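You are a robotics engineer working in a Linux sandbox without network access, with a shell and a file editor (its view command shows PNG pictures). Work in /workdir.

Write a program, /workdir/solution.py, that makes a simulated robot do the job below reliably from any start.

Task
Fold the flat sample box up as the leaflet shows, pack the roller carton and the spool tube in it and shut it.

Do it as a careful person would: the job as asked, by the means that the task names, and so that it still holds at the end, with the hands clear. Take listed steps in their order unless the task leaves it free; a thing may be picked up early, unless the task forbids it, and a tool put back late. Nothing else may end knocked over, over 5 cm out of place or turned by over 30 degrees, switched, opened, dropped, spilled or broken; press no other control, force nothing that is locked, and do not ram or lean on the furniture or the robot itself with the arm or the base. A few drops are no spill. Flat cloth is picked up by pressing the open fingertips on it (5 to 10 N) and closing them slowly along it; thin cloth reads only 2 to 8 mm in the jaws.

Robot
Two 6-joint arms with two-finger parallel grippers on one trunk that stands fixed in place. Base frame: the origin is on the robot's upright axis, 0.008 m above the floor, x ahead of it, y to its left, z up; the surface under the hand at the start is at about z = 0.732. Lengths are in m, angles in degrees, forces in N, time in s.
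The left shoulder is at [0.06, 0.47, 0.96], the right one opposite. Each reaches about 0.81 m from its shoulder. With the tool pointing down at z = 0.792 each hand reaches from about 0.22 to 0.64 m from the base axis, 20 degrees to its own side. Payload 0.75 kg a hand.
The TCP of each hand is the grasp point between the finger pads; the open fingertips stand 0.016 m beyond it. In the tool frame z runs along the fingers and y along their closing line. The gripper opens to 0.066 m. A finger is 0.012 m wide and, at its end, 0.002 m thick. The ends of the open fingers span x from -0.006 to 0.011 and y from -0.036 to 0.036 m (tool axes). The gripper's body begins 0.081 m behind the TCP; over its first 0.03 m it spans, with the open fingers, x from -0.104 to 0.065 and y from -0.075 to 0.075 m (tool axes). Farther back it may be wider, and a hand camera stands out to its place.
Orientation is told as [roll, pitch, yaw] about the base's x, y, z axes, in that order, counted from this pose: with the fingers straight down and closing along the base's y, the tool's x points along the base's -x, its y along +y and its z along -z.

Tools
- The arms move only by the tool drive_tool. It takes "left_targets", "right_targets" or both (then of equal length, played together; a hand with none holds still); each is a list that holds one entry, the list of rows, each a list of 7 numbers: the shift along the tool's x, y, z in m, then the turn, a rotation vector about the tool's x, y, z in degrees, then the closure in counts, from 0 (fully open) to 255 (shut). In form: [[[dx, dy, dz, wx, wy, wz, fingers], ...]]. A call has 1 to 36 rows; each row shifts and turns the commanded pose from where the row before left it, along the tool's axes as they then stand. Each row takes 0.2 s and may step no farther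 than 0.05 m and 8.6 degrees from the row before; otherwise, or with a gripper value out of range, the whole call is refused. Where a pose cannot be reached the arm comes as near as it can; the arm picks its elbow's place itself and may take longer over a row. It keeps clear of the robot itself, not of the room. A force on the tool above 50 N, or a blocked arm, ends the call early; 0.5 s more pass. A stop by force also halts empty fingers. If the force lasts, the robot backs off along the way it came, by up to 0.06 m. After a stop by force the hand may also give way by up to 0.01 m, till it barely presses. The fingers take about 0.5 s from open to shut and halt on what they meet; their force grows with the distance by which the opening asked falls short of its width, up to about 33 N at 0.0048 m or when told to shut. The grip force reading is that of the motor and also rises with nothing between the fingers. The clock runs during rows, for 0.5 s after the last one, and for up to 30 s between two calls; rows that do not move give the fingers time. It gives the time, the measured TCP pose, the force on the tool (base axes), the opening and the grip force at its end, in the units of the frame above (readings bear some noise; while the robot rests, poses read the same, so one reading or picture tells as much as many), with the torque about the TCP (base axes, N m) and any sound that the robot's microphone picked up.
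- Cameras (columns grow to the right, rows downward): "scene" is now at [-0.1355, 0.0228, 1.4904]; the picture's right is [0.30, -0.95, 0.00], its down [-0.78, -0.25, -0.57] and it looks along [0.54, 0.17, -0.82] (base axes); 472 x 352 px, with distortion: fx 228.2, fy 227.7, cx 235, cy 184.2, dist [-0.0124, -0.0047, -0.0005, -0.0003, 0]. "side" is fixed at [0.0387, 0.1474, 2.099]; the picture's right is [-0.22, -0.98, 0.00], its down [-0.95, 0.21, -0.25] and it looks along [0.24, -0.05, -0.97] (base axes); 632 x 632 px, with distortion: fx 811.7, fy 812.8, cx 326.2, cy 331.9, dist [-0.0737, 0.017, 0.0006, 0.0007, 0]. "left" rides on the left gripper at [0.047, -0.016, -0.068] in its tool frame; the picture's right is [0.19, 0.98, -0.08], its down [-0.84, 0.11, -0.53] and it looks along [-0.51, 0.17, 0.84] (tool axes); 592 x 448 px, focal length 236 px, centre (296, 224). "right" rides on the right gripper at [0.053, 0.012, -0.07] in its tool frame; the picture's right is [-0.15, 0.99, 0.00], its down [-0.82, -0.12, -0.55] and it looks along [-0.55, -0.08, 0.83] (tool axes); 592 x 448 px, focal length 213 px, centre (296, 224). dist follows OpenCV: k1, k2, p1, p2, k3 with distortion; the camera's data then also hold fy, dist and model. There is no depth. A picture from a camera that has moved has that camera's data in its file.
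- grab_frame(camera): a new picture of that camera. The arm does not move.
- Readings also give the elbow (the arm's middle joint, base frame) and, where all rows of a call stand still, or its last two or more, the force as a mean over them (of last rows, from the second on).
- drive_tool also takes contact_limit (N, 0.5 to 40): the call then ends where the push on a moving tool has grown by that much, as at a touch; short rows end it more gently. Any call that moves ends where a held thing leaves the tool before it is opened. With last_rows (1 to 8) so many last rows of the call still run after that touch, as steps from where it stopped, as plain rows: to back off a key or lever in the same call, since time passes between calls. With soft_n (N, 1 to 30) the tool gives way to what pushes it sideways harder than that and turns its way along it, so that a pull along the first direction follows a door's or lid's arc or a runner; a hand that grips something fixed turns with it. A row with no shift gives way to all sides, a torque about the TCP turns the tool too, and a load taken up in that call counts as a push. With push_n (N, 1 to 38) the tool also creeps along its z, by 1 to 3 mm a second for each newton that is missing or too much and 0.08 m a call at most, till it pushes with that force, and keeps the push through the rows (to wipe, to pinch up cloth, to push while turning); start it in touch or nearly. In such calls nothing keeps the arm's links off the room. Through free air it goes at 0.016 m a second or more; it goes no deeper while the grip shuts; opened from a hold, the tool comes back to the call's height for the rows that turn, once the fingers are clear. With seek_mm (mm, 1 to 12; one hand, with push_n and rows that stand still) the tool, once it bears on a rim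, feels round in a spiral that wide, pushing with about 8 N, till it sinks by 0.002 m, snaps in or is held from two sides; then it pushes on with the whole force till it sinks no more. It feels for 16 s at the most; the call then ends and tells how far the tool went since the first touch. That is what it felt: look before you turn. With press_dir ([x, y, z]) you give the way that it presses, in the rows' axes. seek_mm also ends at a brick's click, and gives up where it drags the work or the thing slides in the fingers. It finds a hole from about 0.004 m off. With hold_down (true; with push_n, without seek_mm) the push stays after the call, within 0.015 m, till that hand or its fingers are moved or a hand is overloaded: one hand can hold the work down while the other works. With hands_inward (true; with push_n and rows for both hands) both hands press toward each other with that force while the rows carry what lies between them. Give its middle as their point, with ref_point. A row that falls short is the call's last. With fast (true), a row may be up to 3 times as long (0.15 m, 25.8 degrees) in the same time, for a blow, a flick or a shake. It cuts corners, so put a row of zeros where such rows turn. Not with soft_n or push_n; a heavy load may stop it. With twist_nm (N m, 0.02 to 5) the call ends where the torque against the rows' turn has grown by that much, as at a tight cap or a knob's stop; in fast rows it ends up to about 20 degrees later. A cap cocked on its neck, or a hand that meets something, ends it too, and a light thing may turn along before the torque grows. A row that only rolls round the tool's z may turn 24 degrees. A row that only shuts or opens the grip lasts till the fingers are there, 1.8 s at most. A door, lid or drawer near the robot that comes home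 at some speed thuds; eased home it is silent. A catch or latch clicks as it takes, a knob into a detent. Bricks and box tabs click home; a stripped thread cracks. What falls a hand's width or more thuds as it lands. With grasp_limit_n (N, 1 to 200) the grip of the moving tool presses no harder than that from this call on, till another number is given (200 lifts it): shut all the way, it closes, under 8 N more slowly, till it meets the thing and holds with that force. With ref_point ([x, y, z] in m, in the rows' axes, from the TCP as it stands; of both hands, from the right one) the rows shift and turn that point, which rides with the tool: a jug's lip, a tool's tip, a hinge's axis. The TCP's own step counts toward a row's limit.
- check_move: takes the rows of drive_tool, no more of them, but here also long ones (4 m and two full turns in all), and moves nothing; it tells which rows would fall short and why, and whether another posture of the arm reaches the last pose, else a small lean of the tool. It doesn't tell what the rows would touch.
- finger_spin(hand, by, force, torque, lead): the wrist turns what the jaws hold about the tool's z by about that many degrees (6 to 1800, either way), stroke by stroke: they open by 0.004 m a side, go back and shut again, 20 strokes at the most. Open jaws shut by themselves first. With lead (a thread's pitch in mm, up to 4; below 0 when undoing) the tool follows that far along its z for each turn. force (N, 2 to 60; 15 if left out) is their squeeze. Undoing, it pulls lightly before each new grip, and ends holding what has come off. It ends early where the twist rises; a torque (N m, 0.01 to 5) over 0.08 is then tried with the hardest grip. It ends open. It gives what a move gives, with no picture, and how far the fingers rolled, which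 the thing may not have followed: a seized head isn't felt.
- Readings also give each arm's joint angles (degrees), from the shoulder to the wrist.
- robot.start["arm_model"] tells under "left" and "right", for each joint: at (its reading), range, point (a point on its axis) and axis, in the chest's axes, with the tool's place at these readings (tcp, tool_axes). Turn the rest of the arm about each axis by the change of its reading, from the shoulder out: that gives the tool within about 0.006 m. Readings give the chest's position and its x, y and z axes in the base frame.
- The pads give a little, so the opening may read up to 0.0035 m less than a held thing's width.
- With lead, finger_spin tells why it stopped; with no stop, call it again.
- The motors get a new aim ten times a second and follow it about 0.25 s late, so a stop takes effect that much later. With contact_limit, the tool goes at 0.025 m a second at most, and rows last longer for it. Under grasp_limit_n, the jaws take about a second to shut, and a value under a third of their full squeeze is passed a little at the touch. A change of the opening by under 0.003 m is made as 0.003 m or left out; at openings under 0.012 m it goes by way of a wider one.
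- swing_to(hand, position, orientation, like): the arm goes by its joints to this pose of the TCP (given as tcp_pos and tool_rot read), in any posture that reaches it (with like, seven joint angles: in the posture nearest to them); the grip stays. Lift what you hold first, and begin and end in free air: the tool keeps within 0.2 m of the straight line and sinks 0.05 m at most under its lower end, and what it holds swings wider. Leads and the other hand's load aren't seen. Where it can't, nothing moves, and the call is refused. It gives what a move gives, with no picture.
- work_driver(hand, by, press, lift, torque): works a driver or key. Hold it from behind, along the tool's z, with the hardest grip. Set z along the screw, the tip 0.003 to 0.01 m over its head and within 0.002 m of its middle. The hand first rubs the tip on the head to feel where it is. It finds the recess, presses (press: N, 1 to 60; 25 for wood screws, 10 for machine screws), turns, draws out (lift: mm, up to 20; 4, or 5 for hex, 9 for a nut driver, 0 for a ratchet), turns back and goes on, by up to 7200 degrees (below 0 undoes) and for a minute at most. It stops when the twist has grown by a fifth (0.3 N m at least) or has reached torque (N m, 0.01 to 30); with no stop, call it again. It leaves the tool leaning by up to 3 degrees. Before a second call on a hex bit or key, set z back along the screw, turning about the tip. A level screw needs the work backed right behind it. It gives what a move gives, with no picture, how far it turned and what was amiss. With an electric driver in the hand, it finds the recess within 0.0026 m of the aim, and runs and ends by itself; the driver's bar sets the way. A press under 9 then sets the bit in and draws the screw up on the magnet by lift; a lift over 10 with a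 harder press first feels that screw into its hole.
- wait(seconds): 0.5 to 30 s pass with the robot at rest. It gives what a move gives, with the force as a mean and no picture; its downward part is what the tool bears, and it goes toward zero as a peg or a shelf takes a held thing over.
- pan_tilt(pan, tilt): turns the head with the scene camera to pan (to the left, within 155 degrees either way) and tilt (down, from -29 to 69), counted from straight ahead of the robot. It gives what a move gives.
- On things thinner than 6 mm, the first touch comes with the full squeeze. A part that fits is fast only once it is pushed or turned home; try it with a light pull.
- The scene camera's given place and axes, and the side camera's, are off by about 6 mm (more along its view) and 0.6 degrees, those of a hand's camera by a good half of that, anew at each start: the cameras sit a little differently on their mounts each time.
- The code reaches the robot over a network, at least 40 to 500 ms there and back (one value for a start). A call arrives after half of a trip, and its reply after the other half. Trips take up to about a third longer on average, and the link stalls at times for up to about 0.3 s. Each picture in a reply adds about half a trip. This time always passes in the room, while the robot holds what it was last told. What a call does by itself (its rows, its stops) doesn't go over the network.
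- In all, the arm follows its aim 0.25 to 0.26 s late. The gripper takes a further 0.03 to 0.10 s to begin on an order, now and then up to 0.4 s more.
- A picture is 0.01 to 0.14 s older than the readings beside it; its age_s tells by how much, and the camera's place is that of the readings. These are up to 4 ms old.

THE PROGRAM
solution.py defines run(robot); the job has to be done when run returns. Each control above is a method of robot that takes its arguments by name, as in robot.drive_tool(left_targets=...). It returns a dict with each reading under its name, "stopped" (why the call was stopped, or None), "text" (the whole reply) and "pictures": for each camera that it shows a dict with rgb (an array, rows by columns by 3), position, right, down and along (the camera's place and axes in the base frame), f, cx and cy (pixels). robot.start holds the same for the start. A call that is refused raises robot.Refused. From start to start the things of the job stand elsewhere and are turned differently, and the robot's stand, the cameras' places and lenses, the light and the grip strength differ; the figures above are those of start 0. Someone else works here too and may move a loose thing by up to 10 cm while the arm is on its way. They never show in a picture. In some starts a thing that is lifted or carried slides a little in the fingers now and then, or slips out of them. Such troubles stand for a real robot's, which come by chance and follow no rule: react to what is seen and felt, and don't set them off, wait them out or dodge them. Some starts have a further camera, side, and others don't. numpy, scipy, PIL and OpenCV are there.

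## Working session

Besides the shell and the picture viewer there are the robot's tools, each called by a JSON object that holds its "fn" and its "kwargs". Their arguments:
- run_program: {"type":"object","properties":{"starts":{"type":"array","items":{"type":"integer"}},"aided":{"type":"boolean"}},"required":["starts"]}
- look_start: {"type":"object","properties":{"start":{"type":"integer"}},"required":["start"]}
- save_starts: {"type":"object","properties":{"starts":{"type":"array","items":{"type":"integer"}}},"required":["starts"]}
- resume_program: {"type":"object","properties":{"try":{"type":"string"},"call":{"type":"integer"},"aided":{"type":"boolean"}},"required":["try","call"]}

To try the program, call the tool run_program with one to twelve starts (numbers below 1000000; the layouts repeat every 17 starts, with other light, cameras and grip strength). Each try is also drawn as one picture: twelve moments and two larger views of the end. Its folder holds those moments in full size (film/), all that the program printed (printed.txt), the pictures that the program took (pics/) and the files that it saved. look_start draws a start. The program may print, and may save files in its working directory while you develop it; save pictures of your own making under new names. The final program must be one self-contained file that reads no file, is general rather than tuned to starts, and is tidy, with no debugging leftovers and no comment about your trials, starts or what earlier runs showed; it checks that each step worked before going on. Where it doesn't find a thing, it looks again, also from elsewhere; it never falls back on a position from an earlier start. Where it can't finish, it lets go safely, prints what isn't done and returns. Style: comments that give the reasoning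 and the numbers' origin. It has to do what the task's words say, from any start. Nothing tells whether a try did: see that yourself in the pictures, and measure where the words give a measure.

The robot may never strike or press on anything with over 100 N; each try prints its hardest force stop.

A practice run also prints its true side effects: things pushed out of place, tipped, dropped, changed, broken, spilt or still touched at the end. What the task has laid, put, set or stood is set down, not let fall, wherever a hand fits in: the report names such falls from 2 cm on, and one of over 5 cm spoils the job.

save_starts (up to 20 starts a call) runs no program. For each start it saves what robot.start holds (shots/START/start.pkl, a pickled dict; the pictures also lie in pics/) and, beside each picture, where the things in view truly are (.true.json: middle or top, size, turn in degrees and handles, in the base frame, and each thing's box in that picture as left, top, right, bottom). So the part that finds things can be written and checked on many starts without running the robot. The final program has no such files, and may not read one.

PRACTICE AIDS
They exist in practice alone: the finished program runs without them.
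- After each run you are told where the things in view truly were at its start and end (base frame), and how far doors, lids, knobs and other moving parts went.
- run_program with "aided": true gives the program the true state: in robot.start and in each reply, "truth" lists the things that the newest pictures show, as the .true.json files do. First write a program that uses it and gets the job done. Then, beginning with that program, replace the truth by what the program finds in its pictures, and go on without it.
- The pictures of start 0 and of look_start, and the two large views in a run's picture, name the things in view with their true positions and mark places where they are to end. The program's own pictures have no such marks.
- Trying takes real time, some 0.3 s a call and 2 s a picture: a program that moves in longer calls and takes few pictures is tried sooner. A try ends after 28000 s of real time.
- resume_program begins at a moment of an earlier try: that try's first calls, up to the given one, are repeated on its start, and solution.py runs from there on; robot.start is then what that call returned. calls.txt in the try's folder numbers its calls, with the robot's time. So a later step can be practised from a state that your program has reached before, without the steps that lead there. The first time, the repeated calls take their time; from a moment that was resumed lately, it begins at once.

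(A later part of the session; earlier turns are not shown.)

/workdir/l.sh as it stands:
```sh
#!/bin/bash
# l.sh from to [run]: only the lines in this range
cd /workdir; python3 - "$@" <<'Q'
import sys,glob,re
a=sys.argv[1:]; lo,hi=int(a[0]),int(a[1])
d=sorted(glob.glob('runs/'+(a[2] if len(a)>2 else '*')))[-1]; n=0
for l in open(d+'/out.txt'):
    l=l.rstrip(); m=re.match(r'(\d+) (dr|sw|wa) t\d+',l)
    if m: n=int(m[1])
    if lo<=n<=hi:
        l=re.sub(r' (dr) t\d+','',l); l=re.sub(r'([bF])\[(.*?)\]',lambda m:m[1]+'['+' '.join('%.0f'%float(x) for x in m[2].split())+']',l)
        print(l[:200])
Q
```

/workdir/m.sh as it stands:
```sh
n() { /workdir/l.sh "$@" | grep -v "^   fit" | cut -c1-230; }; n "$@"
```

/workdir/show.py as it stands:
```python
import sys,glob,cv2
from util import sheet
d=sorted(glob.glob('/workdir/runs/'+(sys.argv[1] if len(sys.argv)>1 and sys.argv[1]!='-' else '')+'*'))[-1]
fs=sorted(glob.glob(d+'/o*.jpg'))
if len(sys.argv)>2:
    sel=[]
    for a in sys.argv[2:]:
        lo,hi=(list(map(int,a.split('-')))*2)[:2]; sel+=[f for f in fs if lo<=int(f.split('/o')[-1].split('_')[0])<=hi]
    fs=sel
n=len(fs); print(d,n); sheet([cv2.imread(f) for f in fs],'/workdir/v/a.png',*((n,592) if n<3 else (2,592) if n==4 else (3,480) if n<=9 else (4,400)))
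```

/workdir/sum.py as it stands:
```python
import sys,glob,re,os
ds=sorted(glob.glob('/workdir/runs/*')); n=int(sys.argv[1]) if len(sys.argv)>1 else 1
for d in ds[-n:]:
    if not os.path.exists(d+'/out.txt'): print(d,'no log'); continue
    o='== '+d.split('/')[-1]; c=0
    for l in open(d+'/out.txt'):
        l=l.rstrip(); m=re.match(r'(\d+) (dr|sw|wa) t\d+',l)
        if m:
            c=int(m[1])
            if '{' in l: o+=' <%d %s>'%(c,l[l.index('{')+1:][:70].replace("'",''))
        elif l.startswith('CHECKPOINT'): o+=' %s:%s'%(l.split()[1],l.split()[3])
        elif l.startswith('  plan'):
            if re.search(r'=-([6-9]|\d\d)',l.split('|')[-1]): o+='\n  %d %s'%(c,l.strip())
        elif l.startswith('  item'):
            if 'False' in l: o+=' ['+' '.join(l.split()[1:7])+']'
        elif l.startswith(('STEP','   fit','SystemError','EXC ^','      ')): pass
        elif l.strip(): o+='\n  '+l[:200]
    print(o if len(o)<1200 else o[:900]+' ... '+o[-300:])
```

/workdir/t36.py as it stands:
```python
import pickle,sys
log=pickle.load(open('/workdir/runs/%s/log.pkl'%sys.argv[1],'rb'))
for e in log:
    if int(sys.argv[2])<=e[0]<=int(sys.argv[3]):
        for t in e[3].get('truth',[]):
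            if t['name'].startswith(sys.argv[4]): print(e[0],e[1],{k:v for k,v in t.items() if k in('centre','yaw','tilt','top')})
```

{"fn": "run_program", "kwargs": {"starts": [58,62,66,67,68,69,70,71], "aided": true}}

```text
start 58: the program ran to its end; ended at 1452 s after 511 calls; force stops 0; side effects: none; picture: runs/067_start58/film.png
truly, at the start (base frame, m): flat sample box middle [0.478, -0.097, 0.737], turned 176.0 degrees; roller carton middle [0.63, 0.241, 0.746], turned -93.0 degrees; flat sample box inside top [0.478, -0.099, 0.739], turned 176.0 degrees; spool tube middle [0.461, 0.215, 0.747], turned -34.0 degrees; flat sample box right side middle [0.368, -0.09, 0.737], turned to 0.0 degrees (shut 90.0, open 0.0); flat sample box right back ear middle [0.362, -0.187, 0.737], turned to 0.0 degrees (shut 90.0, open 0.0); flat sample box right front ear middle [0.375, 0.01, 0.737], turned to -0.0 degrees (shut 90.0, open 0.0); flat sample box right lid wing middle [0.365, -0.284, 0.737], turned to 0.0 degrees (shut 90.0, open 0.0); flat sample box back wall middle [0.472, -0.195, 0.737], turned to -0.0 degrees (shut 90.0, open 0.0); flat sample box inner wall middle [0.489, 0.055, 0.737], turned to 0.0 degrees (shut 90.0, open 0.0); flat sample box front wall middle [0.485, 0.001, 0.737], turned to -0.0 degrees (shut 90.0, open 0.0); flat sample box wall top middle [0.487, 0.028, 0.737], turned to -0.0 degrees (shut 90.0, open 0.0); flat sample box lid middle [0.465, -0.288, 0.737], turned to 0.0 degrees (shut 90.0, open 0.0)
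truly, at the end (base frame, m): flat sample box middle [0.371, 0.021, 0.737], turned 162.0 degrees; roller carton middle [0.374, 0.027, 0.749], turned -19.0 degrees; flat sample box inside top [0.371, 0.02, 0.739], turned 162.0 degrees; spool tube middle [0.351, -0.033, 0.75], turned -18.0 degrees; flat sample box right back ear middle [0.292, -0.027, 0.761], turned to 89.4 degrees (shut 90.0, open 0.0); flat sample box back wall middle [0.348, -0.05, 0.761], turned to 87.4 degrees (shut 90.0, open 0.0); flat sample box left back ear middle [0.405, -0.065, 0.761], turned to 89.4 degrees (shut 90.0, open 0.0); flat sample box lid middle [0.369, 0.014, 0.783], turned to 94.0 degrees (shut 90.0, open 0.0); flat sample box right lid wing middle [0.291, 0.043, 0.765], turned to 87.8 degrees (shut 90.0, open 0.0); flat sample box right front ear middle [0.339, 0.107, 0.761], turned to 89.6 degrees (shut 90.0, open 0.0); flat sample box right side middle [0.289, 0.048, 0.761], turned to 89.6 degrees (shut 90.0, open 0.0); flat sample box wall top middle [0.394, 0.089, 0.785], turned to 89.6 degrees (shut 90.0, open 0.0)
truly, parts that move: flat sample box right side turns from 90 (shut) to 0 (open) degrees: 0 at the start, 0 to 128.9 on the way, 89.6 at the end; flat sample box right back ear turns from 90 (shut) to 0 (open) degrees: 0 at the start, 0 to 144.6 on the way, 89.4 at the end; flat sample box right front ear turns from 90 (shut) to 0 (open) degrees: -0 at the start, -0 to 143.8 on the way, 89.6 at the end; flat sample box right lid wing turns from 90 (shut) to 0 (open) degrees: 0 at the start, -0.5 to 122.4 on the way, 87.8 at the end; flat sample box back wall turns from 90 (shut) to 0 (open) degrees: -0 at the start, -1.3 to 90.6 on the way, 87.4 at the end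; flat sample box inner wall turns from 90 (shut) to 0 (open) degrees: 0 at the start, 0 to 111.7 on the way, 89.6 at the end; flat sample box front wall turns from 90 (shut) to 0 (open) degrees: -0 at the start, -0.5 to 91.4 on the way, 89.4 at the end; flat sample box wall top turns from 90 (shut) to 0 (open) degrees: -0 at the start, -0.1 to 97.6 on the way, 89.6 at the end
DONE

start 62: the program ran to its end; ended at 1397 s after 498 calls; force stops 0; side effects: none; picture: runs/067_start62/film.png
truly, at the start (base frame, m): flat sample box middle [0.424, -0.186, 0.741], turned 178.0 degrees; roller carton middle [0.559, 0.043, 0.75], turned -113.0 degrees; flat sample box inside top [0.424, -0.188, 0.743], turned 178.0 degrees; spool tube middle [0.341, 0.075, 0.751], turned -58.0 degrees; flat sample box right side middle [0.314, -0.182, 0.741], turned to 0.0 degrees (shut 90.0, open 0.0); flat sample box back wall middle [0.421, -0.285, 0.741], turned to -0.0 degrees (shut 90.0, open 0.0); flat sample box right back ear middle [0.31, -0.28, 0.741], turned to 0.0 degrees (shut 90.0, open 0.0); flat sample box front wall middle [0.428, -0.088, 0.741], turned to -0.0 degrees (shut 90.0, open 0.0); flat sample box right front ear middle [0.318, -0.082, 0.741], turned to -0.0 degrees (shut 90.0, open 0.0); flat sample box wall top middle [0.429, -0.061, 0.741], turned to -0.0 degrees (shut 90.0, open 0.0); flat sample box left side middle [0.535, -0.191, 0.741], turned to 0.0 degrees (shut 90.0, open 0.0); flat sample box inner wall middle [0.43, -0.034, 0.741], turned to 0.0 degrees (shut 90.0, open 0.0); flat sample box left back ear middle [0.531, -0.288, 0.741], turned to 0.0 degrees (shut 90.0, open 0.0); flat sample box lid middle [0.417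, -0.377, 0.741], turned to 0.0 degrees (shut 90.0, open 0.0); flat sample box right lid wing middle [0.317, -0.377, 0.741], turned to 0.0 degrees (shut 90.0, open 0.0); flat sample box left front ear middle [0.539, -0.091, 0.741], turned to -0.0 degrees (shut 90.0, open 0.0)
truly, at the end (base frame, m): flat sample box middle [0.366, 0.012, 0.741], turned 163.0 degrees; roller carton middle [0.369, 0.024, 0.753], turned 162.0 degrees; flat sample box inside top [0.365, 0.011, 0.743], turned 163.0 degrees; spool tube middle [0.358, -0.025, 0.754], turned 163.0 degrees; flat sample box right back ear middle [0.288, -0.038, 0.766], turned to 89.4 degrees (shut 90.0, open 0.0); flat sample box back wall middle [0.343, -0.059, 0.766], turned to 87.4 degrees (shut 90.0, open 0.0); flat sample box left back ear middle [0.401, -0.073, 0.765], turned to 89.4 degrees (shut 90.0, open 0.0); flat sample box lid middle [0.364, 0.005, 0.789], turned to 93.3 degrees (shut 90.0, open 0.0); flat sample box right lid wing middle [0.286, 0.033, 0.77], turned to 87.8 degrees (shut 90.0, open 0.0); flat sample box right side middle [0.283, 0.038, 0.766], turned to 89.6 degrees (shut 90.0, open 0.0); flat sample box right front ear middle [0.333, 0.097, 0.766], turned to 89.6 degrees (shut 90.0, open 0.0); flat sample box left lid wing middle [0.444, -0.017, 0.77], turned to 87.8 degrees (shut 90.0, open 0.0); flat sample box left side middle [0.448, -0.014, 0.766], turned to 90.0 degrees (shut 90.0, open 0.0); flat sample box wall top middle [0.387, 0.08, 0.789], turned to 92.0 degrees (shut 90.0, open 0.0)
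truly, parts that move: flat sample box right side turns from 90 (shut) to 0 (open) degrees: 0 at the start, 0 to 127.9 on the way, 89.6 at the end; flat sample box back wall turns from 90 (shut) to 0 (open) degrees: -0 at the start, -1.6 to 90.6 on the way, 87.4 at the end; flat sample box right back ear turns from 90 (shut) to 0 (open) degrees: 0 at the start, 0 to 145 on the way, 89.4 at the end; flat sample box front wall turns from 90 (shut) to 0 (open) degrees: -0 at the start, -1.4 to 91.4 on the way, 89.4 at the end; flat sample box right front ear turns from 90 (shut) to 0 (open) degrees: -0 at the start, -0 to 145.1 on the way, 89.6 at the end; flat sample box wall top turns from 90 (shut) to 0 (open) degrees: -0 at the start, -0.1 to 97.8 on the way, 92 at the end; flat sample box left side turns from 90 (shut) to 0 (open) degrees: 0 at the start, 0 to 129.2 on the way, 90 at the end; flat sample box inner wall turns from 90 (shut) to 0 (open) degrees: 0 at the start, 0 to 112.5 on the way, 87.2 at the end
DONE

start 66: the program ran to its end; ended at 1336 s after 538 calls; force stops 0; side effects: none; picture: runs/067_start66/film.png
truly, at the start (base frame, m): flat sample box middle [0.48, 0.018, 0.751], turned -177.0 degrees; roller carton middle [0.578, 0.303, 0.759], turned -54.0 degrees; flat sample box inside top [0.48, 0.016, 0.752], turned -177.0 degrees; spool tube middle [0.332, 0.272, 0.76], turned -32.0 degrees; flat sample box right back ear middle [0.375, -0.086, 0.751], turned to 0.0 degrees (shut 90.0, open 0.0); flat sample box right side middle [0.369, 0.012, 0.751], turned to 0.0 degrees (shut 90.0, open 0.0); flat sample box back wall middle [0.485, -0.08, 0.751], turned to -0.0 degrees (shut 90.0, open 0.0); flat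 sample box right lid wing middle [0.39, -0.181, 0.751], turned to 0.0 degrees (shut 90.0, open 0.0); flat sample box right front ear middle [0.364, 0.112, 0.751], turned to -0.0 degrees (shut 90.0, open 0.0); flat sample box inner wall middle [0.472, 0.17, 0.751], turned to 0.0 degrees (shut 90.0, open 0.0); flat sample box lid middle [0.49, -0.173, 0.751], turned to 0.0 degrees (shut 90.0, open 0.0); flat sample box front wall middle [0.475, 0.116, 0.751], turned to -0.0 degrees (shut 90.0, open 0.0); flat sample box wall top middle [0.473, 0.143, 0.751], turned to -0.0 degrees (shut 90.0, open 0.0); flat sample box left back ear middle [0.595, -0.074, 0.751], turned to 0.0 degrees (shut 90.0, open 0.0); flat sample box left side middle [0.59, 0.023, 0.751], turned to 0.0 degrees (shut 90.0, open 0.0); flat sample box lid flap middle [0.494, -0.262, 0.751], turned to 0.0 degrees (shut 90.0, open 0.0)
truly, at the end (base frame, m): flat sample box middle [0.364, 0.026, 0.751], turned 164.0 degrees; roller carton middle [0.366, 0.036, 0.762], turned 163.0 degrees; flat sample box inside top [0.364, 0.024, 0.752], turned 164.0 degrees; spool tube middle [0.349, -0.011, 0.764], turned -16.0 degrees; flat sample box right back ear middle [0.287, -0.026, 0.775], turned to 89.5 degrees (shut 90.0, open 0.0); flat sample box back wall middle [0.344, -0.045, 0.775], turned to 89.4 degrees (shut 90.0, open 0.0); flat sample box left back ear middle [0.402, -0.059, 0.775], turned to 89.5 degrees (shut 90.0, open 0.0); flat sample box lid middle [0.363, 0.021, 0.796], turned to 93.3 degrees (shut 90.0, open 0.0); flat sample box right lid wing middle [0.284, 0.046, 0.777], turned to 87.8 degrees (shut 90.0, open 0.0); flat sample box right front ear middle [0.329, 0.11, 0.775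], turned to 89.6 degrees (shut 90.0, open 0.0); flat sample box right side middle [0.281, 0.05, 0.775], turned to 89.5 degrees (shut 90.0, open 0.0); flat sample box wall top middle [0.384, 0.094, 0.799], turned to 90.7 degrees (shut 90.0, open 0.0); flat sample box front wall middle [0.385, 0.097, 0.775], turned to 89.4 degrees (shut 90.0, open 0.0); flat sample box left lid wing middle [0.443, 0.0, 0.777], turned to 87.8 degrees (shut 90.0, open 0.0); flat sample box inner wall middle [0.383, 0.09, 0.775], turned to 88.4 degrees (shut 90.0, open 0.0); flat sample box left side middle [0.448, 0.002, 0.775], turned to 89.6 degrees (shut 90.0, open 0.0)
truly, parts that move: flat sample box right back ear turns from 90 (shut) to 0 (open) degrees: 0 at the start, 0 to 144.8 on the way, 89.5 at the end; flat sample box right side turns from 90 (shut) to 0 (open) degrees: 0 at the start, 0 to 128.9 on the way, 89.5 at the end; flat sample box back wall turns from 90 (shut) to 0 (open) degrees: -0 at the start, -1.3 to 90.5 on the way, 89.4 at the end; flat sample box right lid wing turns from 90 (shut) to 0 (open) degrees: 0 at the start, 0 to 122.8 on the way, 87.8 at the end; flat sample box right front ear turns from 90 (shut) to 0 (open) degrees: -0 at the start, -0 to 144.5 on the way, 89.6 at the end; flat sample box inner wall turns from 90 (shut) to 0 (open) degrees: 0 at the start, 0 to 111.5 on the way, 88.4 at the end; flat sample box lid turns from 90 (shut) to 0 (open) degrees: 0 at the start, -4.3 to 93.3 on the way, 93.3 at the end; flat sample box front wall turns from 90 (shut) to 0 (open) degrees: -0 at the start, -0.9 to 91.3 on the way, 89.4 at the end
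DONE

start 67: the program ran to its end; ended at 1135 s after 456 calls; force stops 0; side effects: none; picture: runs/067_start67/film.png
truly, at the start (base frame, m): flat sample box middle [0.368, -0.004, 0.751], turned -162.0 degrees; roller carton middle [0.425, 0.213, 0.76], turned 137.0 degrees; flat sample box inside top [0.368, -0.005, 0.753], turned -162.0 degrees; spool tube middle [0.297, 0.218, 0.761], turned -178.0 degrees; flat sample box back wall middle [0.398, -0.097, 0.751], turned to -0.0 degrees (shut 90.0, open 0.0); flat sample box right side middle [0.262, -0.038, 0.751], turned to 0.0 degrees (shut 90.0, open 0.0); flat sample box right back ear middle [0.292, -0.131, 0.751], turned to 0.0 degrees (shut 90.0, open 0.0); flat sample box front wall middle [0.337, 0.09, 0.751], turned to -0.0 degrees (shut 90.0, open 0.0); flat sample box left side middle [0.473, 0.03, 0.751], turned to 0.0 degrees (shut 90.0, open 0.0); flat sample box left back ear middle [0.503, -0.063, 0.751], turned to 0.0 degrees (shut 90.0, open 0.0); flat sample box right front ear middle [0.232, 0.058, 0.751], turned to -0.0 degrees (shut 90.0, open 0.0); flat sample box lid middle [0.426, -0.186, 0.751], turned to 0.0 degrees (shut 90.0, open 0.0); flat sample box wall top middle [0.329, 0.116, 0.751], turned to -0.0 degrees (shut 90.0, open 0.0); flat sample box right lid wing middle [0.332, -0.219, 0.751], turned to 0.0 degrees (shut 90.0, open 0.0); flat sample box inner wall middle [0.321, 0.142, 0.751], turned to 0.0 degrees (shut 90.0, open 0.0); flat sample box left front ear middle [0.442, 0.125, 0.751], turned to -0.0 degrees (shut 90.0, open 0.0)
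truly, at the end (base frame, m): flat sample box middle [0.355, 0.018, 0.751], turned 163.0 degrees; roller carton middle [0.355, 0.03, 0.763], turned 163.0 degrees; flat sample box inside top [0.354, 0.017, 0.753], turned 163.0 degrees; spool tube middle [0.341, -0.018, 0.764], turned -16.0 degrees; flat sample box right back ear middle [0.277, -0.033, 0.776], turned to 89.5 degrees (shut 90.0, open 0.0); flat sample box back wall middle [0.333, -0.054, 0.776], turned to 88.2 degrees (shut 90.0, open 0.0); flat sample box left back ear middle [0.391, -0.067, 0.775], turned to 89.5 degrees (shut 90.0, open 0.0); flat sample box lid middle [0.353, 0.012, 0.796], turned to 94.5 degrees (shut 90.0, open 0.0); flat sample box right lid wing middle [0.274, 0.038, 0.778], turned to 87.8 degrees (shut 90.0, open 0.0); flat sample box right side middle [0.272, 0.043, 0.776], turned to 89.6 degrees (shut 90.0, open 0.0); flat sample box right front ear middle [0.32, 0.103, 0.776], turned to 89.6 degrees (shut 90.0, open 0.0); flat sample box left lid wing middle [0.433, -0.01, 0.778], turned to 87.8 degrees (shut 90.0, open 0.0); flat sample box wall top middle [0.375, 0.086, 0.8], turned to 89.7 degrees (shut 90.0, open 0.0); flat sample box left side middle [0.438, -0.007, 0.776], turned to 90.1 degrees (shut 90.0, open 0.0); flat sample box front wall middle [0.376, 0.089, 0.776], turned to 89.4 degrees (shut 90.0, open 0.0); flat sample box inner wall middle [0.374, 0.083, 0.776], turned to 89.4 degrees (shut 90.0, open 0.0)
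truly, parts that move: flat sample box back wall turns from 90 (shut) to 0 (open) degrees: -0 at the start, -1.2 to 90.6 on the way, 88.2 at the end; flat sample box right side turns from 90 (shut) to 0 (open) degrees: 0 at the start, 0 to 129 on the way, 89.6 at the end; flat sample box right back ear turns from 90 (shut) to 0 (open) degrees: 0 at the start, 0 to 145 on the way, 89.5 at the end; flat sample box front wall turns from 90 (shut) to 0 (open) degrees: -0 at the start, -0.8 to 91.3 on the way, 89.4 at the end; flat sample box left side turns from 90 (shut) to 0 (open) degrees: 0 at the start, 0 to 126.7 on the way, 90.1 at the end; flat sample box left back ear turns from 90 (shut) to 0 (open) degrees: 0 at the start, -0.8 to 144.9 on the way, 89.5 at the end; flat sample box right front ear turns from 90 (shut) to 0 (open) degrees: -0 at the start, -0 to 145 on the way, 89.6 at the end; flat sample box lid turns from 90 (shut) to 0 (open) degrees: 0 at the start, -0.2 to 94.5 on the way, 94.5 at the end
DONE

start 68: the program ran to its end; ended at 1475 s after 545 calls; force stops 0; side effects: none; picture: runs/067_start68/film.png
truly, at the start (base frame, m): flat sample box middle [0.333, 0.059, 0.734], turned 159.0 degrees; roller carton middle [0.438, 0.299, 0.742], turned -99.0 degrees; flat sample box inside top [0.332, 0.057, 0.735], turned 159.0 degrees; spool tube middle [0.359, 0.321, 0.743], turned -82.0 degrees; flat sample box back wall middle [0.298, -0.033, 0.734], turned to -0.0 degrees (shut 90.0, open 0.0); flat sample box inner wall middle [0.387, 0.201, 0.734], turned to 0.0 degrees (shut 90.0, open 0.0); flat sample box right back ear middle [0.195, 0.006, 0.734], turned to 0.0 degrees (shut 90.0, open 0.0); flat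 sample box lid middle [0.265, -0.12, 0.734], turned to 0.0 degrees (shut 90.0, open 0.0); flat sample box right side middle [0.229, 0.098, 0.734], turned to 0.0 degrees (shut 90.0, open 0.0); flat sample box left back ear middle [0.402, -0.072, 0.734], turned to 0.0 degrees (shut 90.0, open 0.0); flat sample box wall top middle [0.377, 0.176, 0.734], turned to -0.0 degrees (shut 90.0, open 0.0); flat sample box right lid wing middle [0.17, -0.088, 0.734], turned to 0.0 degrees (shut 90.0, open 0.0); flat sample box right front ear middle [0.265, 0.191, 0.734], turned to -0.0 degrees (shut 90.0, open 0.0); flat sample box left side middle [0.436, 0.02, 0.734], turned to 0.0 degrees (shut 90.0, open 0.0); flat sample box left lid wing middle [0.358, -0.159, 0.734], turned to 0.0 degrees (shut 90.0, open 0.0); flat sample box front wall middle [0.367, 0.151, 0.734], turned to -0.0 degrees (shut 90.0, open 0.0)
truly, at the end (base frame, m): flat sample box middle [0.362, 0.008, 0.734], turned 164.0 degrees; roller carton middle [0.363, 0.025, 0.745], turned -16.0 degrees; flat sample box inside top [0.362, 0.006, 0.735], turned 164.0 degrees; spool tube middle [0.352, -0.027, 0.746], turned 165.0 degrees; flat sample box right back ear middle [0.285, -0.044, 0.758], turned to 89.5 degrees (shut 90.0, open 0.0); flat sample box back wall middle [0.342, -0.064, 0.758], turned to 89.5 degrees (shut 90.0, open 0.0); flat sample box left back ear middle [0.401, -0.077, 0.758], turned to 89.5 degrees (shut 90.0, open 0.0); flat sample box lid middle [0.361, 0.002, 0.782], turned to 90.6 degrees (shut 90.0, open 0.0); flat sample box right lid wing middle [0.282, 0.028, 0.763], turned to 87.7 degrees (shut 90.0, open 0.0); flat sample box right side middle [0.279, 0.031, 0.758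], turned to 89.2 degrees (shut 90.0, open 0.0); flat sample box left lid wing middle [0.441, -0.017, 0.763], turned to 87.7 degrees (shut 90.0, open 0.0); flat sample box right front ear middle [0.326, 0.092, 0.758], turned to 89.6 degrees (shut 90.0, open 0.0); flat sample box left side middle [0.446, -0.016, 0.758], turned to 89.2 degrees (shut 90.0, open 0.0)
truly, parts that move: flat sample box back wall turns from 90 (shut) to 0 (open) degrees: -0 at the start, -2.4 to 90.6 on the way, 89.5 at the end; flat sample box inner wall turns from 90 (shut) to 0 (open) degrees: 0 at the start, 0 to 111.1 on the way, 89.8 at the end; flat sample box right back ear turns from 90 (shut) to 0 (open) degrees: 0 at the start, 0 to 144.8 on the way, 89.5 at the end; flat sample box lid turns from 90 (shut) to 0 (open) degrees: 0 at the start, -0.3 to 90.6 on the way, 90.6 at the end; flat sample box right side turns from 90 (shut) to 0 (open) degrees: 0 at the start, 0 to 126.7 on the way, 89.2 at the end; flat sample box left back ear turns from 90 (shut) to 0 (open) degrees: 0 at the start, -0.8 to 144.2 on the way, 89.5 at the end; flat sample box wall top turns from 90 (shut) to 0 (open) degrees: -0 at the start, -0.1 to 97 on the way, 89.3 at the end; flat sample box right lid wing turns from 90 (shut) to 0 (open) degrees: 0 at the start, 0 to 123.8 on the way, 87.7 at the end
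DONE

start 69: the program ran to its end; ended at 1351 s after 492 calls; force stops 0; side effects: none; picture: runs/067_start69/film.png
truly, at the start (base frame, m): flat sample box middle [0.312, -0.115, 0.746], turned 158.0 degrees; roller carton middle [0.377, 0.145, 0.754], turned 40.0 degrees; flat sample box inside top [0.312, -0.117, 0.747], turned 158.0 degrees; spool tube middle [0.547, 0.207, 0.755], turned 34.0 degrees; flat sample box inner wall middle [0.368, 0.026, 0.746], turned to 0.0 degrees (shut 90.0, open 0.0); flat sample box wall top middle [0.358, 0.001, 0.746], turned to -0.0 degrees (shut 90.0, open 0.0); flat sample box front wall middle [0.348, -0.024, 0.746], turned to -0.0 degrees (shut 90.0, open 0.0); flat sample box right side middle [0.209, -0.075, 0.746], turned to 0.0 degrees (shut 90.0, open 0.0); flat sample box right front ear middle [0.246, 0.018, 0.746], turned to -0.0 degrees (shut 90.0, open 0.0); flat sample box back wall middle [0.276, -0.207, 0.746], turned to -0.0 degrees (shut 90.0, open 0.0); flat sample box right back ear middle [0.173, -0.166, 0.746], turned to 0.0 degrees (shut 90.0, open 0.0); flat sample box left front ear middle [0.452, -0.063, 0.746], turned to -0.0 degrees (shut 90.0, open 0.0); flat sample box left side middle [0.415, -0.156, 0.746], turned to 0.0 degrees (shut 90.0, open 0.0); flat sample box left back ear middle [0.379, -0.247, 0.746], turned to 0.0 degrees (shut 90.0, open 0.0); flat sample box lid middle [0.242, -0.293, 0.746], turned to 0.0 degrees (shut 90.0, open 0.0); flat sample box right lid wing middle [0.147, -0.259, 0.746], turned to 0.0 degrees (shut 90.0, open 0.0)
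truly, at the end (base frame, m): flat sample box middle [0.355, 0.014, 0.746], turned 163.0 degrees; roller carton middle [0.358, 0.029, 0.757], turned -17.0 degrees; spool tube middle [0.345, -0.022, 0.758], turned 163.0 degrees; flat sample box right back ear middle [0.277, -0.036, 0.77], turned to 89.8 degrees (shut 90.0, open 0.0); flat sample box back wall middle [0.333, -0.057, 0.77], turned to 90.3 degrees (shut 90.0, open 0.0); flat sample box left back ear middle [0.391, -0.071, 0.77], turned to 89.8 degrees (shut 90.0, open 0.0); flat sample box lid middle [0.353, 0.01, 0.791], turned to 92.2 degrees (shut 90.0, open 0.0); flat sample box right lid wing middle [0.275, 0.036, 0.773], turned to 87.8 degrees (shut 90.0, open 0.0); flat sample box right side middle [0.272, 0.04, 0.77], turned to 89.4 degrees (shut 90.0, open 0.0); flat sample box right front ear middle [0.321, 0.099, 0.77], turned to 89.6 degrees (shut 90.0, open 0.0); flat sample box left lid wing middle [0.433, -0.013, 0.773], turned to 87.8 degrees (shut 90.0, open 0.0); flat sample box wall top middle [0.376, 0.082, 0.794], turned to 90.8 degrees (shut 90.0, open 0.0); flat sample box left side middle [0.437, -0.012, 0.77], turned to 89.4 degrees (shut 90.0, open 0.0); flat sample box front wall middle [0.377, 0.085, 0.77], turned to 89.4 degrees (shut 90.0, open 0.0)
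truly, parts that move: flat sample box inner wall turns from 90 (shut) to 0 (open) degrees: 0 at the start, 0 to 110.2 on the way, 88.3 at the end; flat sample box wall top turns from 90 (shut) to 0 (open) degrees: -0 at the start, -0.1 to 97.9 on the way, 90.8 at the end; flat sample box front wall turns from 90 (shut) to 0 (open) degrees: -0 at the start, -0.6 to 91.3 on the way, 89.4 at the end; flat sample box right side turns from 90 (shut) to 0 (open) degrees: 0 at the start, 0 to 121.9 on the way, 89.4 at the end; flat sample box right front ear turns from 90 (shut) to 0 (open) degrees: -0 at the start, -0 to 144.3 on the way, 89.6 at the end; flat sample box back wall turns from 90 (shut) to 0 (open) degrees: -0 at the start, -1.3 to 90.5 on the way, 90.3 at the end; flat sample box right back ear turns from 90 (shut) to 0 (open) degrees: 0 at the start, 0 to 144.5 on the way, 89.8 at the end; flat sample box left front ear turns from 90 (shut) to 0 (open) degrees: -0 at the start, -0 to 145.1 on the way, 89.6 at the end
DONE

start 70: the program ran to its end; ended at 1420 s after 537 calls; force stops 0; side effects: none; picture: runs/067_start70/film.png
truly, at the start (base frame, m): flat sample box middle [0.258, -0.182, 0.736], turned 142.0 degrees; roller carton middle [0.405, 0.094, 0.744], turned -62.0 degrees; flat sample box inside top [0.257, -0.184, 0.737], turned 142.0 degrees; spool tube middle [0.468, -0.046, 0.745], turned -165.0 degrees; flat sample box inner wall middle [0.352, -0.062, 0.736], turned to 0.0 degrees (shut 90.0, open 0.0); leaflet middle [0.506, -0.478, 0.867], turned -134.0 degrees; flat sample box wall top middle [0.336, -0.084, 0.736], turned to -0.0 degrees (shut 90.0, open 0.0); flat sample box front wall middle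 [0.319, -0.105, 0.736], turned to -0.0 degrees (shut 90.0, open 0.0); flat sample box right front ear middle [0.233, -0.035, 0.736], turned to -0.0 degrees (shut 90.0, open 0.0); flat sample box left front ear middle [0.407, -0.172, 0.736], turned to -0.0 degrees (shut 90.0, open 0.0); flat sample box right side middle [0.171, -0.114, 0.736], turned to 0.0 degrees (shut 90.0, open 0.0); flat sample box left back ear middle [0.284, -0.327, 0.736], turned to 0.0 degrees (shut 90.0, open 0.0); flat sample box left side middle [0.345, -0.251, 0.736], turned to 0.0 degrees (shut 90.0, open 0.0); flat sample box left lid wing middle [0.217, -0.397, 0.736], turned to 0.0 degrees (shut 90.0, open 0.0); flat sample box back wall middle [0.197, -0.26, 0.736], turned to -0.0 degrees (shut 90.0, open 0.0); flat sample box lid middle [0.14, -0.333, 0.736], turned to 0.0 degrees (shut 90.0, open 0.0)
truly, at the end (base frame, m): flat sample box middle [0.365, 0.009, 0.736], turned 163.0 degrees; roller carton middle [0.366, 0.025, 0.747], turned 163.0 degrees; flat sample box inside top [0.364, 0.007, 0.737], turned 163.0 degrees; spool tube middle [0.355, -0.026, 0.748], turned 163.0 degrees; flat sample box back wall middle [0.343, -0.062, 0.76], turned to 89.6 degrees (shut 90.0, open 0.0); flat sample box left back ear middle [0.401, -0.077, 0.76], turned to 89.6 degrees (shut 90.0, open 0.0); leaflet middle [0.506, -0.478, 0.867], turned -134.0 degrees; flat sample box lid middle [0.363, 0.004, 0.783], turned to 90.9 degrees (shut 90.0, open 0.0); flat sample box right lid wing middle [0.285, 0.031, 0.765], turned to 87.7 degrees (shut 90.0, open 0.0); flat sample box right side middle [0.282, 0.034, 0.76], turned to 89.2 degrees (shut 90.0, open 0.0); flat sample box left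 lid wing middle [0.443, -0.018, 0.765], turned to 87.8 degrees (shut 90.0, open 0.0); flat sample box right front ear middle [0.331, 0.093, 0.76], turned to 89.6 degrees (shut 90.0, open 0.0); flat sample box left side middle [0.448, -0.017, 0.76], turned to 89.6 degrees (shut 90.0, open 0.0)
truly, parts that move: flat sample box inner wall turns from 90 (shut) to 0 (open) degrees: 0 at the start, 0 to 113.1 on the way, 89.6 at the end; flat sample box wall top turns from 90 (shut) to 0 (open) degrees: -0 at the start, -0.1 to 97.6 on the way, 89.6 at the end; flat sample box front wall turns from 90 (shut) to 0 (open) degrees: -0 at the start, -0.1 to 91.3 on the way, 89.4 at the end; flat sample box right front ear turns from 90 (shut) to 0 (open) degrees: -0 at the start, -0 to 144.9 on the way, 89.6 at the end; flat sample box left front ear turns from 90 (shut) to 0 (open) degrees: -0 at the start, -0.5 to 144.3 on the way, 89.6 at the end; flat sample box right side turns from 90 (shut) to 0 (open) degrees: 0 at the start, 0 to 127.6 on the way, 89.2 at the end; flat sample box left back ear turns from 90 (shut) to 0 (open) degrees: 0 at the start, -1.4 to 144.3 on the way, 89.6 at the end; flat sample box left side turns from 90 (shut) to 0 (open) degrees: 0 at the start, 0 to 125.4 on the way, 89.6 at the end
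DONE

start 71: the program ran to its end; ended at 1307 s after 490 calls; force stops 0; side effects: none; picture: runs/067_start71/film.png
truly, at the start (base frame, m): flat sample box middle [0.3, -0.12, 0.751], turned -163.0 degrees; roller carton middle [0.47, 0.259, 0.76], turned -135.0 degrees; flat sample box inside top [0.301, -0.121, 0.753], turned -163.0 degrees; spool tube middle [0.257, 0.238, 0.761], turned 149.0 degrees; flat sample box front wall middle [0.272, -0.025, 0.751], turned to -0.0 degrees (shut 90.0, open 0.0); flat sample box wall top middle [0.264, 0.001, 0.751], turned to -0.0 degrees (shut 90.0, open 0.0); flat sample box inner wall middle [0.257, 0.027, 0.751], turned to 0.0 degrees (shut 90.0, open 0.0); flat sample box left front ear middle [0.378, 0.008, 0.751], turned to -0.0 degrees (shut 90.0, open 0.0); flat sample box right front ear middle [0.166, -0.055, 0.751], turned to -0.0 degrees (shut 90.0, open 0.0); flat sample box left side middle [0.406, -0.088, 0.751], turned to 0.0 degrees (shut 90.0, open 0.0); flat sample box right side middle [0.194, -0.151, 0.751], turned to 0.0 degrees (shut 90.0, open 0.0); flat sample box back wall middle [0.328, -0.214, 0.751], turned to -0.0 degrees (shut 90.0, open 0.0); flat sample box left back ear middle [0.434, -0.182, 0.751], turned to 0.0 degrees (shut 90.0, open 0.0); flat sample box right back ear middle [0.222, -0.245, 0.751], turned to 0.0 degrees (shut 90.0, open 0.0); flat sample box lid middle [0.354, -0.303, 0.751], turned to 0.0 degrees (shut 90.0, open 0.0); flat sample box left lid wing middle [0.451, -0.277, 0.751], turned to 0.0 degrees (shut 90.0, open 0.0)
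truly, at the end (base frame, m): flat sample box middle [0.362, 0.002, 0.751], turned 163.0 degrees; roller carton middle [0.368, 0.017, 0.763], turned -18.0 degrees; spool tube middle [0.353, -0.032, 0.764], turned -16.0 degrees; flat sample box right back ear middle [0.284, -0.048, 0.775], turned to 89.5 degrees (shut 90.0, open 0.0); flat sample box back wall middle [0.34, -0.069, 0.775], turned to 89.1 degrees (shut 90.0, open 0.0); flat sample box left back ear middle [0.398, -0.083, 0.775], turned to 89.5 degrees (shut 90.0, open 0.0); flat sample box lid middle [0.36, -0.003, 0.799], turned to 91.2 degrees (shut 90.0, open 0.0); flat sample box right lid wing middle [0.282, 0.024, 0.781], turned to 87.7 degrees (shut 90.0, open 0.0); flat sample box right side middle [0.279, 0.027, 0.775], turned to 89.4 degrees (shut 90.0, open 0.0); flat sample box left lid wing middle [0.44, -0.024, 0.781], turned to 87.7 degrees (shut 90.0, open 0.0); flat sample box left side middle [0.445, -0.023, 0.775], turned to 89.5 degrees (shut 90.0, open 0.0); flat sample box wall top middle [0.382, 0.07, 0.799], turned to 90.7 degrees (shut 90.0, open 0.0)
truly, parts that move: flat sample box front wall turns from 90 (shut) to 0 (open) degrees: -0 at the start, -0.8 to 91.3 on the way, 89.4 at the end; flat sample box wall top turns from 90 (shut) to 0 (open) degrees: -0 at the start, -0.1 to 97.2 on the way, 90.7 at the end; flat sample box inner wall turns from 90 (shut) to 0 (open) degrees: 0 at the start, 0 to 110.9 on the way, 88.4 at the end; flat sample box left front ear turns from 90 (shut) to 0 (open) degrees: -0 at the start, -0 to 143.6 on the way, 89.6 at the end; flat sample box right front ear turns from 90 (shut) to 0 (open) degrees: -0 at the start, -0 to 144.7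 on the way, 89.6 at the end; flat sample box left side turns from 90 (shut) to 0 (open) degrees: 0 at the start, 0 to 123.7 on the way, 89.5 at the end; flat sample box right side turns from 90 (shut) to 0 (open) degrees: 0 at the start, 0 to 121.4 on the way, 89.4 at the end; flat sample box back wall turns from 90 (shut) to 0 (open) degrees: -0 at the start, -1.3 to 90.5 on the way, 89.1 at the end
DONE
```

```bash
cd /workdir && python3 sum.py 8
```

```text
== 067_start58 1:18 2:31 3:110
  140 plan take a side left 0.3 side- 1 0 0 | deck=-9 3s 4:188 5:230 6:258 7:278 <296 heard: click, click}> 8:307 9:333 10:405 11:420 12:435
  MISHAP 479 the flap stays at 54 degrees @ shut>require 13:505
  DONE 1 back=87 lid=94 flap=86 wing+=88 wing-=88 top=90 inner=90
== 067_start62 1:18
  MISHAP 26 stopped in row 12 (left hand): the held thing left the tool; the commanded pose is now the measured one @ make_room>set_aside>carry>move>drive
  45 plan carry the roller carton right (1, -45, -10, -22) 0 0 | reach=-33 wrist=7 3s 2:72 3:147 4:209 5:243 6:271 7:291 <309 heard: click, click}> 8:321 9:347 10:424 11:439 12:454 13:492
  DONE 1 back=87 lid=93 flap=86 wing+=88 wing-=88 top=92 inner=87
== 067_start66 1:18 2:31 3:127 4:229 5:263 6:291 7:311 <329 heard: click, click}> 8:340 9:366 10:438 11:453
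  MISHAP 461 stopped in row 12 (left hand): the held thing left the tool; the commanded pose is now the measured one @ pack>carry>move>drive 12:484 13:532
  DONE 1 back=89 lid=93 flap=87 wing+=88 wing-=88 top=91 inner=88
== 067_start67 1:18 2:43 3:115 4:177 5:211 6:239 7:259 <277 heard: click, click}> 8:288 9:314 10:382 11:397 12:412 13:450
  DONE 0 back=88 lid=94 flap=85 wing+=88 wing-=88 top=90 inner=89
== 067_start68 1:18 2:43 3:147 4:209 5:263 6:291 7:311 <330 heard: click, click}> 8:341 9:367 10:448
  MISHAP 455 stopped in row 7 (left hand): the held thing left the tool; the commanded pose is now the measured one @ pack>carry>move>drive <456 stopped: "stopped in row 9 (left hand): the force on the tool change> 11:477 12:492 13:539
  DONE 1 back=90 lid=91 flap=89 wing+=88 wing-=88 top=89 inner=90
== 067_start69 1:18 2:43 3:116 4:179 5:212 6:240 7:260 <278 heard: click, click}> 8:289 9:315 10:397 11:412
  MISHAP 423 stopped in row 7 (left hand): the held thing left the tool; the commanded pose is now the measured one @ pack>carry>move>drive 12:446 13:486
  DONE 1 back=90 lid=92 flap=88 wing+=88 wing-=88 top=91 inner=88
== 067_start70 1:18 2:59 3:133 4:209 5:262 6:316 7:336 <354 heard: click, click}> 8:365 9:391 10:463 11:478 12:493 13:531
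  DONE 0 back=90 lid=91 flap=89 wing+=88 wing-=88 top=90 inner=90
== 067_start71 1:18 2:43 3:118 4:193 5:226 6:254 7:274 <309 heard: click, click}> 8:320 9:346 10:414 11:430 12:445 13:484
  DONE 0 back=89 lid=91 flap=89 wing+=88 wing-=88 top=91 inner=88
```

```bash
cd /workdir && ./m.sh 457 470 067_start66 | cut -c1-190; python3 t36.py 067_start66 459 464 spool | cut -c1-100; echo; ./m.sh 452 462 067_start68 | cut -c1-190; python3 t36.py 067_start68 454 458 roller | cut -c1-100; echo; ./m.sh 419 428 067_start69 | cut -c1-190;  python3 t36.py 067_start69 421 426 spool | cut -c1-100
```

```text
458 L b[-69 292 5] e[3.1 -0.1 -1.7] F[-0 -1 1] w47.7
459 L b[-70 292 4] e[2.1 -0.1 -2.8] F[1 -0 1] w23.9
460 L b[-71 293 65] e[0.7 0.6 -5.4] F[-0 -0 -4] w23.9
461 L b[-43 173 69] e[-46.2 211.8 -1.4] F[-2 2 1] w5.4 LEFT 12
MISHAP 461 stopped in row 12 (left hand): the held thing left the tool; the commanded pose is now the measured one @ pack>carry>move>drive
462 L b[-36 188 140] e[0.5 -1.6 3.0] F[0 -0 -2] w29.1
463 sw t1091 L b[-41 192 143] e[-4.9 1.8 6.6] F[0 -1 -2] w29.1
464 sw t1093 L b[-140 448 229] e[-103.4 258.1 70.1] F[2 1 1] w29.1
465 L b[1 34 242] e[-3.4 -0.1 0.7] F[-4 4 -2] w63.9
  plan carry the spool tube left (1, 15, 0, 0) 0 3.142 | roller carton=3 0s
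468 L b[-16 172 92] e[0.5 -1.1 0.1] F[4 -3 -1] w48.1
  item 469 spool left 1.00 [1.9 -2.4] -1
  plan carry the spool tube left (-1, -15, 0, 0) 0 0 | roller carton=3 0s
470 L b[-54 184 91] e[0.5 0.9 -1.3] F[3 -3 -1] w48.1
  item 471 spool left 1.00 [1.9 -2.4] -1
459 drive_tool {'centre': [0.339, 0.302, 0.76], 'yaw': 0.0, 'tilt': 0}
460 drive_tool {'centre': [0.337, 0.302, 0.822], 'yaw': 0.0, 'tilt': 0}
461 drive_tool {'centre': [0.36, 0.212, 0.761], 'yaw': 54.0, 'tilt': 90}
462 drive_tool {'centre': [0.36, 0.212, 0.761], 'yaw': 54.0, 'tilt': 90}
463 swing_to {'centre': [0.36, 0.212, 0.761], 'yaw': 54.0, 'tilt': 90}
464 swing_to {'centre': [0.36, 0.212, 0.761], 'yaw': 54.0, 'tilt': 90}

453 L b[45 331 4] e[-2.1 -0.1 -1.0] F[-3 1 2] w65.0
454 L b[46 330 3] e[-1.3 -0.5 -1.2] F[-1 -0 1] w45.5
455 L b[46 331 61] e[-1.1 0.2 -7.8] F[-0 0 -3] w32.2 LEFT 7
MISHAP 455 stopped in row 7 (left hand): the held thing left the tool; the commanded pose is now the measured one @ pack>carry>move>drive
456 L b[51 330 18] e[4.7 -1.1 10.1] F[-1 0 7] w0.0   {'stopped': "stopped in row 9 (left hand): the force on the tool changed by as much as was asked; the commanded pose now lies on the row'
457 L b[50 328 91] e[0.5 -1.8 3.3] F[-0 -1 -3] w23.9
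458 sw t1186 L b[44 331 141] e[-6.3 0.7 53.6] F[-1 0 -2] w23.9
459 sw t1187 L b[-147 449 243] e[-196.5 119.3 84.7] F[2 0 1] w23.9
460 L b[2 34 243] e[1.1 0.3 -1.0] F[-5 4 -2] w66.0
  plan carry the roller carton left (1, 0, 0, 0) 0 0 | card=10 0s
454 drive_tool {'centre': [0.462, 0.325, 0.742], 'yaw': 0.0, 'tilt': 0}
455 drive_tool {'centre': [0.46, 0.326, 0.742], 'yaw': 0.0, 'tilt': 0}
456 drive_tool {'centre': [0.46, 0.326, 0.742], 'yaw': 0.0, 'tilt': 0}
457 drive_tool {'centre': [0.459, 0.331, 0.742], 'yaw': 0.0, 'tilt': 0}
458 swing_to {'centre': [0.459, 0.331, 0.742], 'yaw': 0.0, 'tilt': 0}

419 L b[184 247 36] e[-0.6 2.5 1.4] F[-5 2 1] w46.9
  item 420 spool left 1.00 [-0.7 2.0] 0
421 L b[184 245 6] e[-0.2 1.3 -0.4] F[1 -1 1] w46.9
422 L b[183 246 5] e[-0.7 1.7 -1.6] F[-0 0 1] w23.8
423 L b[183 246 70] e[-1.0 1.9 -0.9] F[0 1 -2] w4.8 LEFT 7
MISHAP 423 stopped in row 7 (left hand): the held thing left the tool; the commanded pose is now the measured one @ pack>carry>move>drive
424 L b[176 259 146] e[2.6 -1.8 9.0] F[2 -1 -1] w29.1
425 sw t1109 L b[168 261 149] e[-4.7 0.5 11.3] F[-6 1 -0] w29.1
426 sw t1111 L b[-140 452 232] e[-312.6 191.1 73.1] F[3 -0 1] w29.1
427 L b[6 41 242] e[1.8 -0.2 1.3] F[-4 4 -2] w63.9
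  plan carry the spool tube left (1, -15, 0, 0) 0 0 | roller carton=5 card=14 0s
421 drive_tool {'centre': [0.587, 0.228, 0.755], 'yaw': 120.0, 'tilt': 0}
422 drive_tool {'centre': [0.587, 0.228, 0.756], 'yaw': 120.0, 'tilt': 0}
423 drive_tool {'centre': [0.586, 0.227, 0.755], 'yaw': 110.0, 'tilt': 0}
424 drive_tool {'centre': [0.586, 0.227, 0.755], 'yaw': 110.0, 'tilt': 0}
425 swing_to {'centre': [0.586, 0.227, 0.755], 'yaw': 110.0, 'tilt': 0}
426 swing_to {'centre': [0.586, 0.227, 0.755], 'yaw': 110.0, 'tilt': 0}
```

```bash
cd /workdir && ./m.sh 462 505 067_start58 | cut -c1-200; ./l.sh 472 480 067_start58 | grep fit | cut -c1-150 | tail -8
```

```text
463 R b[-2 -84 30] e[-1.5 -2.9 -1.7] F[0 -3 2] w57.5
464 L b[3 39 63] e[0.1 -0.9 -0.5] F[1 2 2] w51.2 R b[-2 -81 31] e[-2.4 -0.0 -0.2] F[0 -6 1] w57.5  flap=104 lid=78
465 L b[3 43 72] e[0.1 -1.2 -1.3] F[-3 1 2] w56.8 R b[-2 -81 31] e[-2.1 -0.2 -0.5] F[-1 -2 0] w57.5 box [364 11 737] -19 t0 flap=94 lid=82
466 L b[-1 56 46] e[-3.9 1.0 -5.5] F[4 -3 0] w33.5 R b[-4 -80 32] e[-3.9 1.5 0.5] F[-1 -2 1] w57.5 box [365 21 737] -18 t0 flap=88 lid=92
467 R b[-3 -121 61] e[-2.8 -1.3 -2.2] F[0 3 -3] w57.5
468 L b[-8 56 100] e[1.9 1.5 -0.4] F[4 -2 -2] w33.3
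469 R b[-57 -351 240] e[-1.7 -2.8 -2.5] F[0 0 -2] w63.5
470 L b[-4 168 148] e[2.1 1.2 -0.0] F[4 -0 -2] w66.0
  plan press the lid left 1 0 |  0s
473 L b[6 54 96] e[2.1 -0.1 2.2] F[-3 2 1] w33.0
475 L b[3 57 46] e[-0.4 2.0 -3.3] F[4 -2 6] w33.3
476 L b[6 55 99] e[2.6 0.3 -0.4] F[0 0 -3] w33.0
477 L b[-3 168 148] e[2.8 1.4 0.4] F[4 0 -2] w66.0
MISHAP 479 the flap stays at 54 degrees @ shut>require
480 L b[-1 218 195] e[1.9 0.0 -0.4] F[-1 0 -3] w66.0
481 sw t1318 L b[-6 218 199] e[-3.3 0.1 3.2] F[1 0 -2] w66.0
482 sw t1320 L b[-218 388 240] e[-215.1 169.3 24.3] F[2 0 0] w66.0
483 L b[-11 28 209] e[0.1 -1.6 1.3] F[-4 3 -1] w66.0
  plan tuck the flap in left 1 0 | bench=13 0s
  plan move the left hand left 0 0 | card=3 0s
486 L b[7 40 66] e[3.2 -5.7 13.0] F[-1 1 16] w64.3 box [369 17 737] -18 t0
489 L b[4 50 34] e[1.0 0.8 -0.6] F[-1 1 3] w66.0
490 R b[-63 -362 290] e[-2.1 -2.7 -3.2] F[1 0 -2] w63.5
  plan back the box right 1 50 |  0s
491 R b[-3 -104 50] e[-2.6 -0.4 -0.0] F[0 0 1] w57.5
495 R b[-1 -85 30] e[-1.4 -4.4 -1.5] F[-1 -4 2] w57.5
496 L b[6 50 54] e[2.8 10.5 -7.8] F[5 5 -1] w50.8 R b[0 -84 30] e[0.1 -3.0 -1.5] F[-2 -9 0] w57.5 box [373 22 751] -19 t11
497 L b[1 46 67] e[-2.2 0.8 -3.6] F[-5 4 1] w55.8 R b[-2 -83 30] e[-2.0 -1.7 -0.9] F[-1 -2 1] w57.5 box [371 21 737] -18 t0 back=87
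498 L b[1 55 49] e[-2.6 0.4 -1.1] F[0 -0 7] w33.5 R b[-3 -82 31] e[-2.8 -0.8 -0.6] F[-1 -4 1] w57.5
499 R b[-2 -120 63] e[-2.5 -0.4 -0.3] F[1 3 -4] w57.5
500 L b[3 54 99] e[-0.3 -0.6 -1.1] F[0 -0 -2] w33.3
501 R b[-63 -362 240] e[-1.1 -2.9 -3.0] F[0 0 -2] w63.5
502 L b[-6 167 148] e[0.5 1.3 -0.4] F[4 0 -1] w65.5
505 wa t1384
CHECKPOINT 13 067_start58 505 t1384
   fit left 0.70 [1.6 2.0 0.0] -0.3 flap=93(86) fe+=85(90) lid=68(94)
   fit scene 0.66 [2.6 2.3 0.1] -0.5 flap=94(86) fe+=85(90) lid=66(94) wing-=93(88)
   fit left 0.76 [2.3 2.0 0.0] -0.4 fe+=85(90) lid=105(94)
   fit scene 0.80 [2.9 1.0 0.0] -0.3 fe+=85(90) lid=107(94)
   fit left 0.55 [2.4 1.8 0.0] -0.4 fe+=85(90) lid=48(94)
   fit scene 0.66 [2.7 1.7 0.1] -0.6 flap=92(86) fe+=85(90) lid=49(94)
   fit left 0.85 [2.2 1.9 0.0] -0.1 flap=54(86) fe+=86(90) lid=87(94)
   fit scene 0.84 [1.5 2.2 0.0] -0.2 flap=54(86) fe+=85(90) lid=87(94)
```

```bash
cd /workdir && ./l.sh 470 480 067_start58 | cut -c1-130 | head -40; python3 show.py 067_start58 478-479 503-504
```

```text
470 L b[-4 168 148] e[2.1 1.2 -0.0] F[4 -0 -2] w66.0
   fit left 0.12 [1.0 -10.6 0.1] -1.6
   fit scene 0.49 [0.4 -3.9 -0.0] -1.4
   fit left 0.74 [1.9 1.5 0.0] -0.1 lid=85(93)
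   fit scene 0.72 [1.0 1.4 0.1] -0.1 lid=86(93)
   fit left 0.23 [1.0 -13.6 0.1] -0.3
   fit scene 0.61 [0.8 -3.4 0.0] -0.3
  plan press the lid left 1 0 |  0s
473 L b[6 54 96] e[2.1 -0.1 2.2] F[-3 2 1] w33.0
   fit left 0.96 [2.1 2.0 0.1] -0.4 lid=88(93)
475 L b[3 57 46] e[-0.4 2.0 -3.3] F[4 -2 6] w33.3
476 L b[6 55 99] e[2.6 0.3 -0.4] F[0 0 -3] w33.0
477 L b[-3 168 148] e[2.8 1.4 0.4] F[4 0 -2] w66.0
   fit left 0.76 [1.6 2.4 0.0] -0.2 lid=86(94)
   fit scene 0.74 [1.1 2.0 0.0] -0.1 lid=87(94)
   fit left 0.75 [1.6 2.4 0.0] -0.2 lid=86(94)
   fit scene 0.74 [1.1 2.1 0.0] -0.1 lid=87(94)
   fit left 0.80 [2.1 2.6 0.0] 0.0 lid=87(94)
   fit scene 0.73 [1.6 2.0 0.1] -0.0 lid=88(94)
   fit left 0.52 [1.7 2.4 0.1] -0.4 back=72(89) fe+=85(90)
   fit scene 0.61 [2.5 2.3 0.0] -0.4 back=75(89) fe+=85(90) lid=88(94) wing-=97(88)
   fit left 0.53 [2.2 2.0 0.0] -0.4 back=105(89) fe+=85(90)
   fit scene 0.85 [3.7 2.6 -0.0] -0.3 back=105(89) fe+=85(90)
   fit left 0.51 [2.4 1.4 0.0] -0.4 back=49(89) fe+=85(90)
   fit scene 0.50 [3.1 2.3 -0.0] -0.3 back=49(89) fe+=85(90)
   fit left 0.70 [1.6 2.0 0.0] -0.3 flap=93(86) fe+=85(90) lid=68(94)
   fit scene 0.66 [2.6 2.3 0.1] -0.5 flap=94(86) fe+=85(90) lid=66(94) wing-=93(88)
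   fit left 0.76 [2.3 2.0 0.0] -0.4 fe+=85(90) lid=105(94)
   fit scene 0.80 [2.9 1.0 0.0] -0.3 fe+=85(90) lid=107(94)
   fit left 0.55 [2.4 1.8 0.0] -0.4 fe+=85(90) lid=48(94)
   fit scene 0.66 [2.7 1.7 0.1] -0.6 flap=92(86) fe+=85(90) lid=49(94)
   fit left 0.85 [2.2 1.9 0.0] -0.1 flap=54(86) fe+=86(90) lid=87(94)
   fit scene 0.84 [1.5 2.2 0.0] -0.2 flap=54(86) fe+=85(90) lid=87(94)
MISHAP 479 the flap stays at 54 degrees @ shut>require
480 L b[-1 218 195] e[1.9 0.0 -0.4] F[-1 0 -3] w66.0
/workdir/runs/067_start58 4
```

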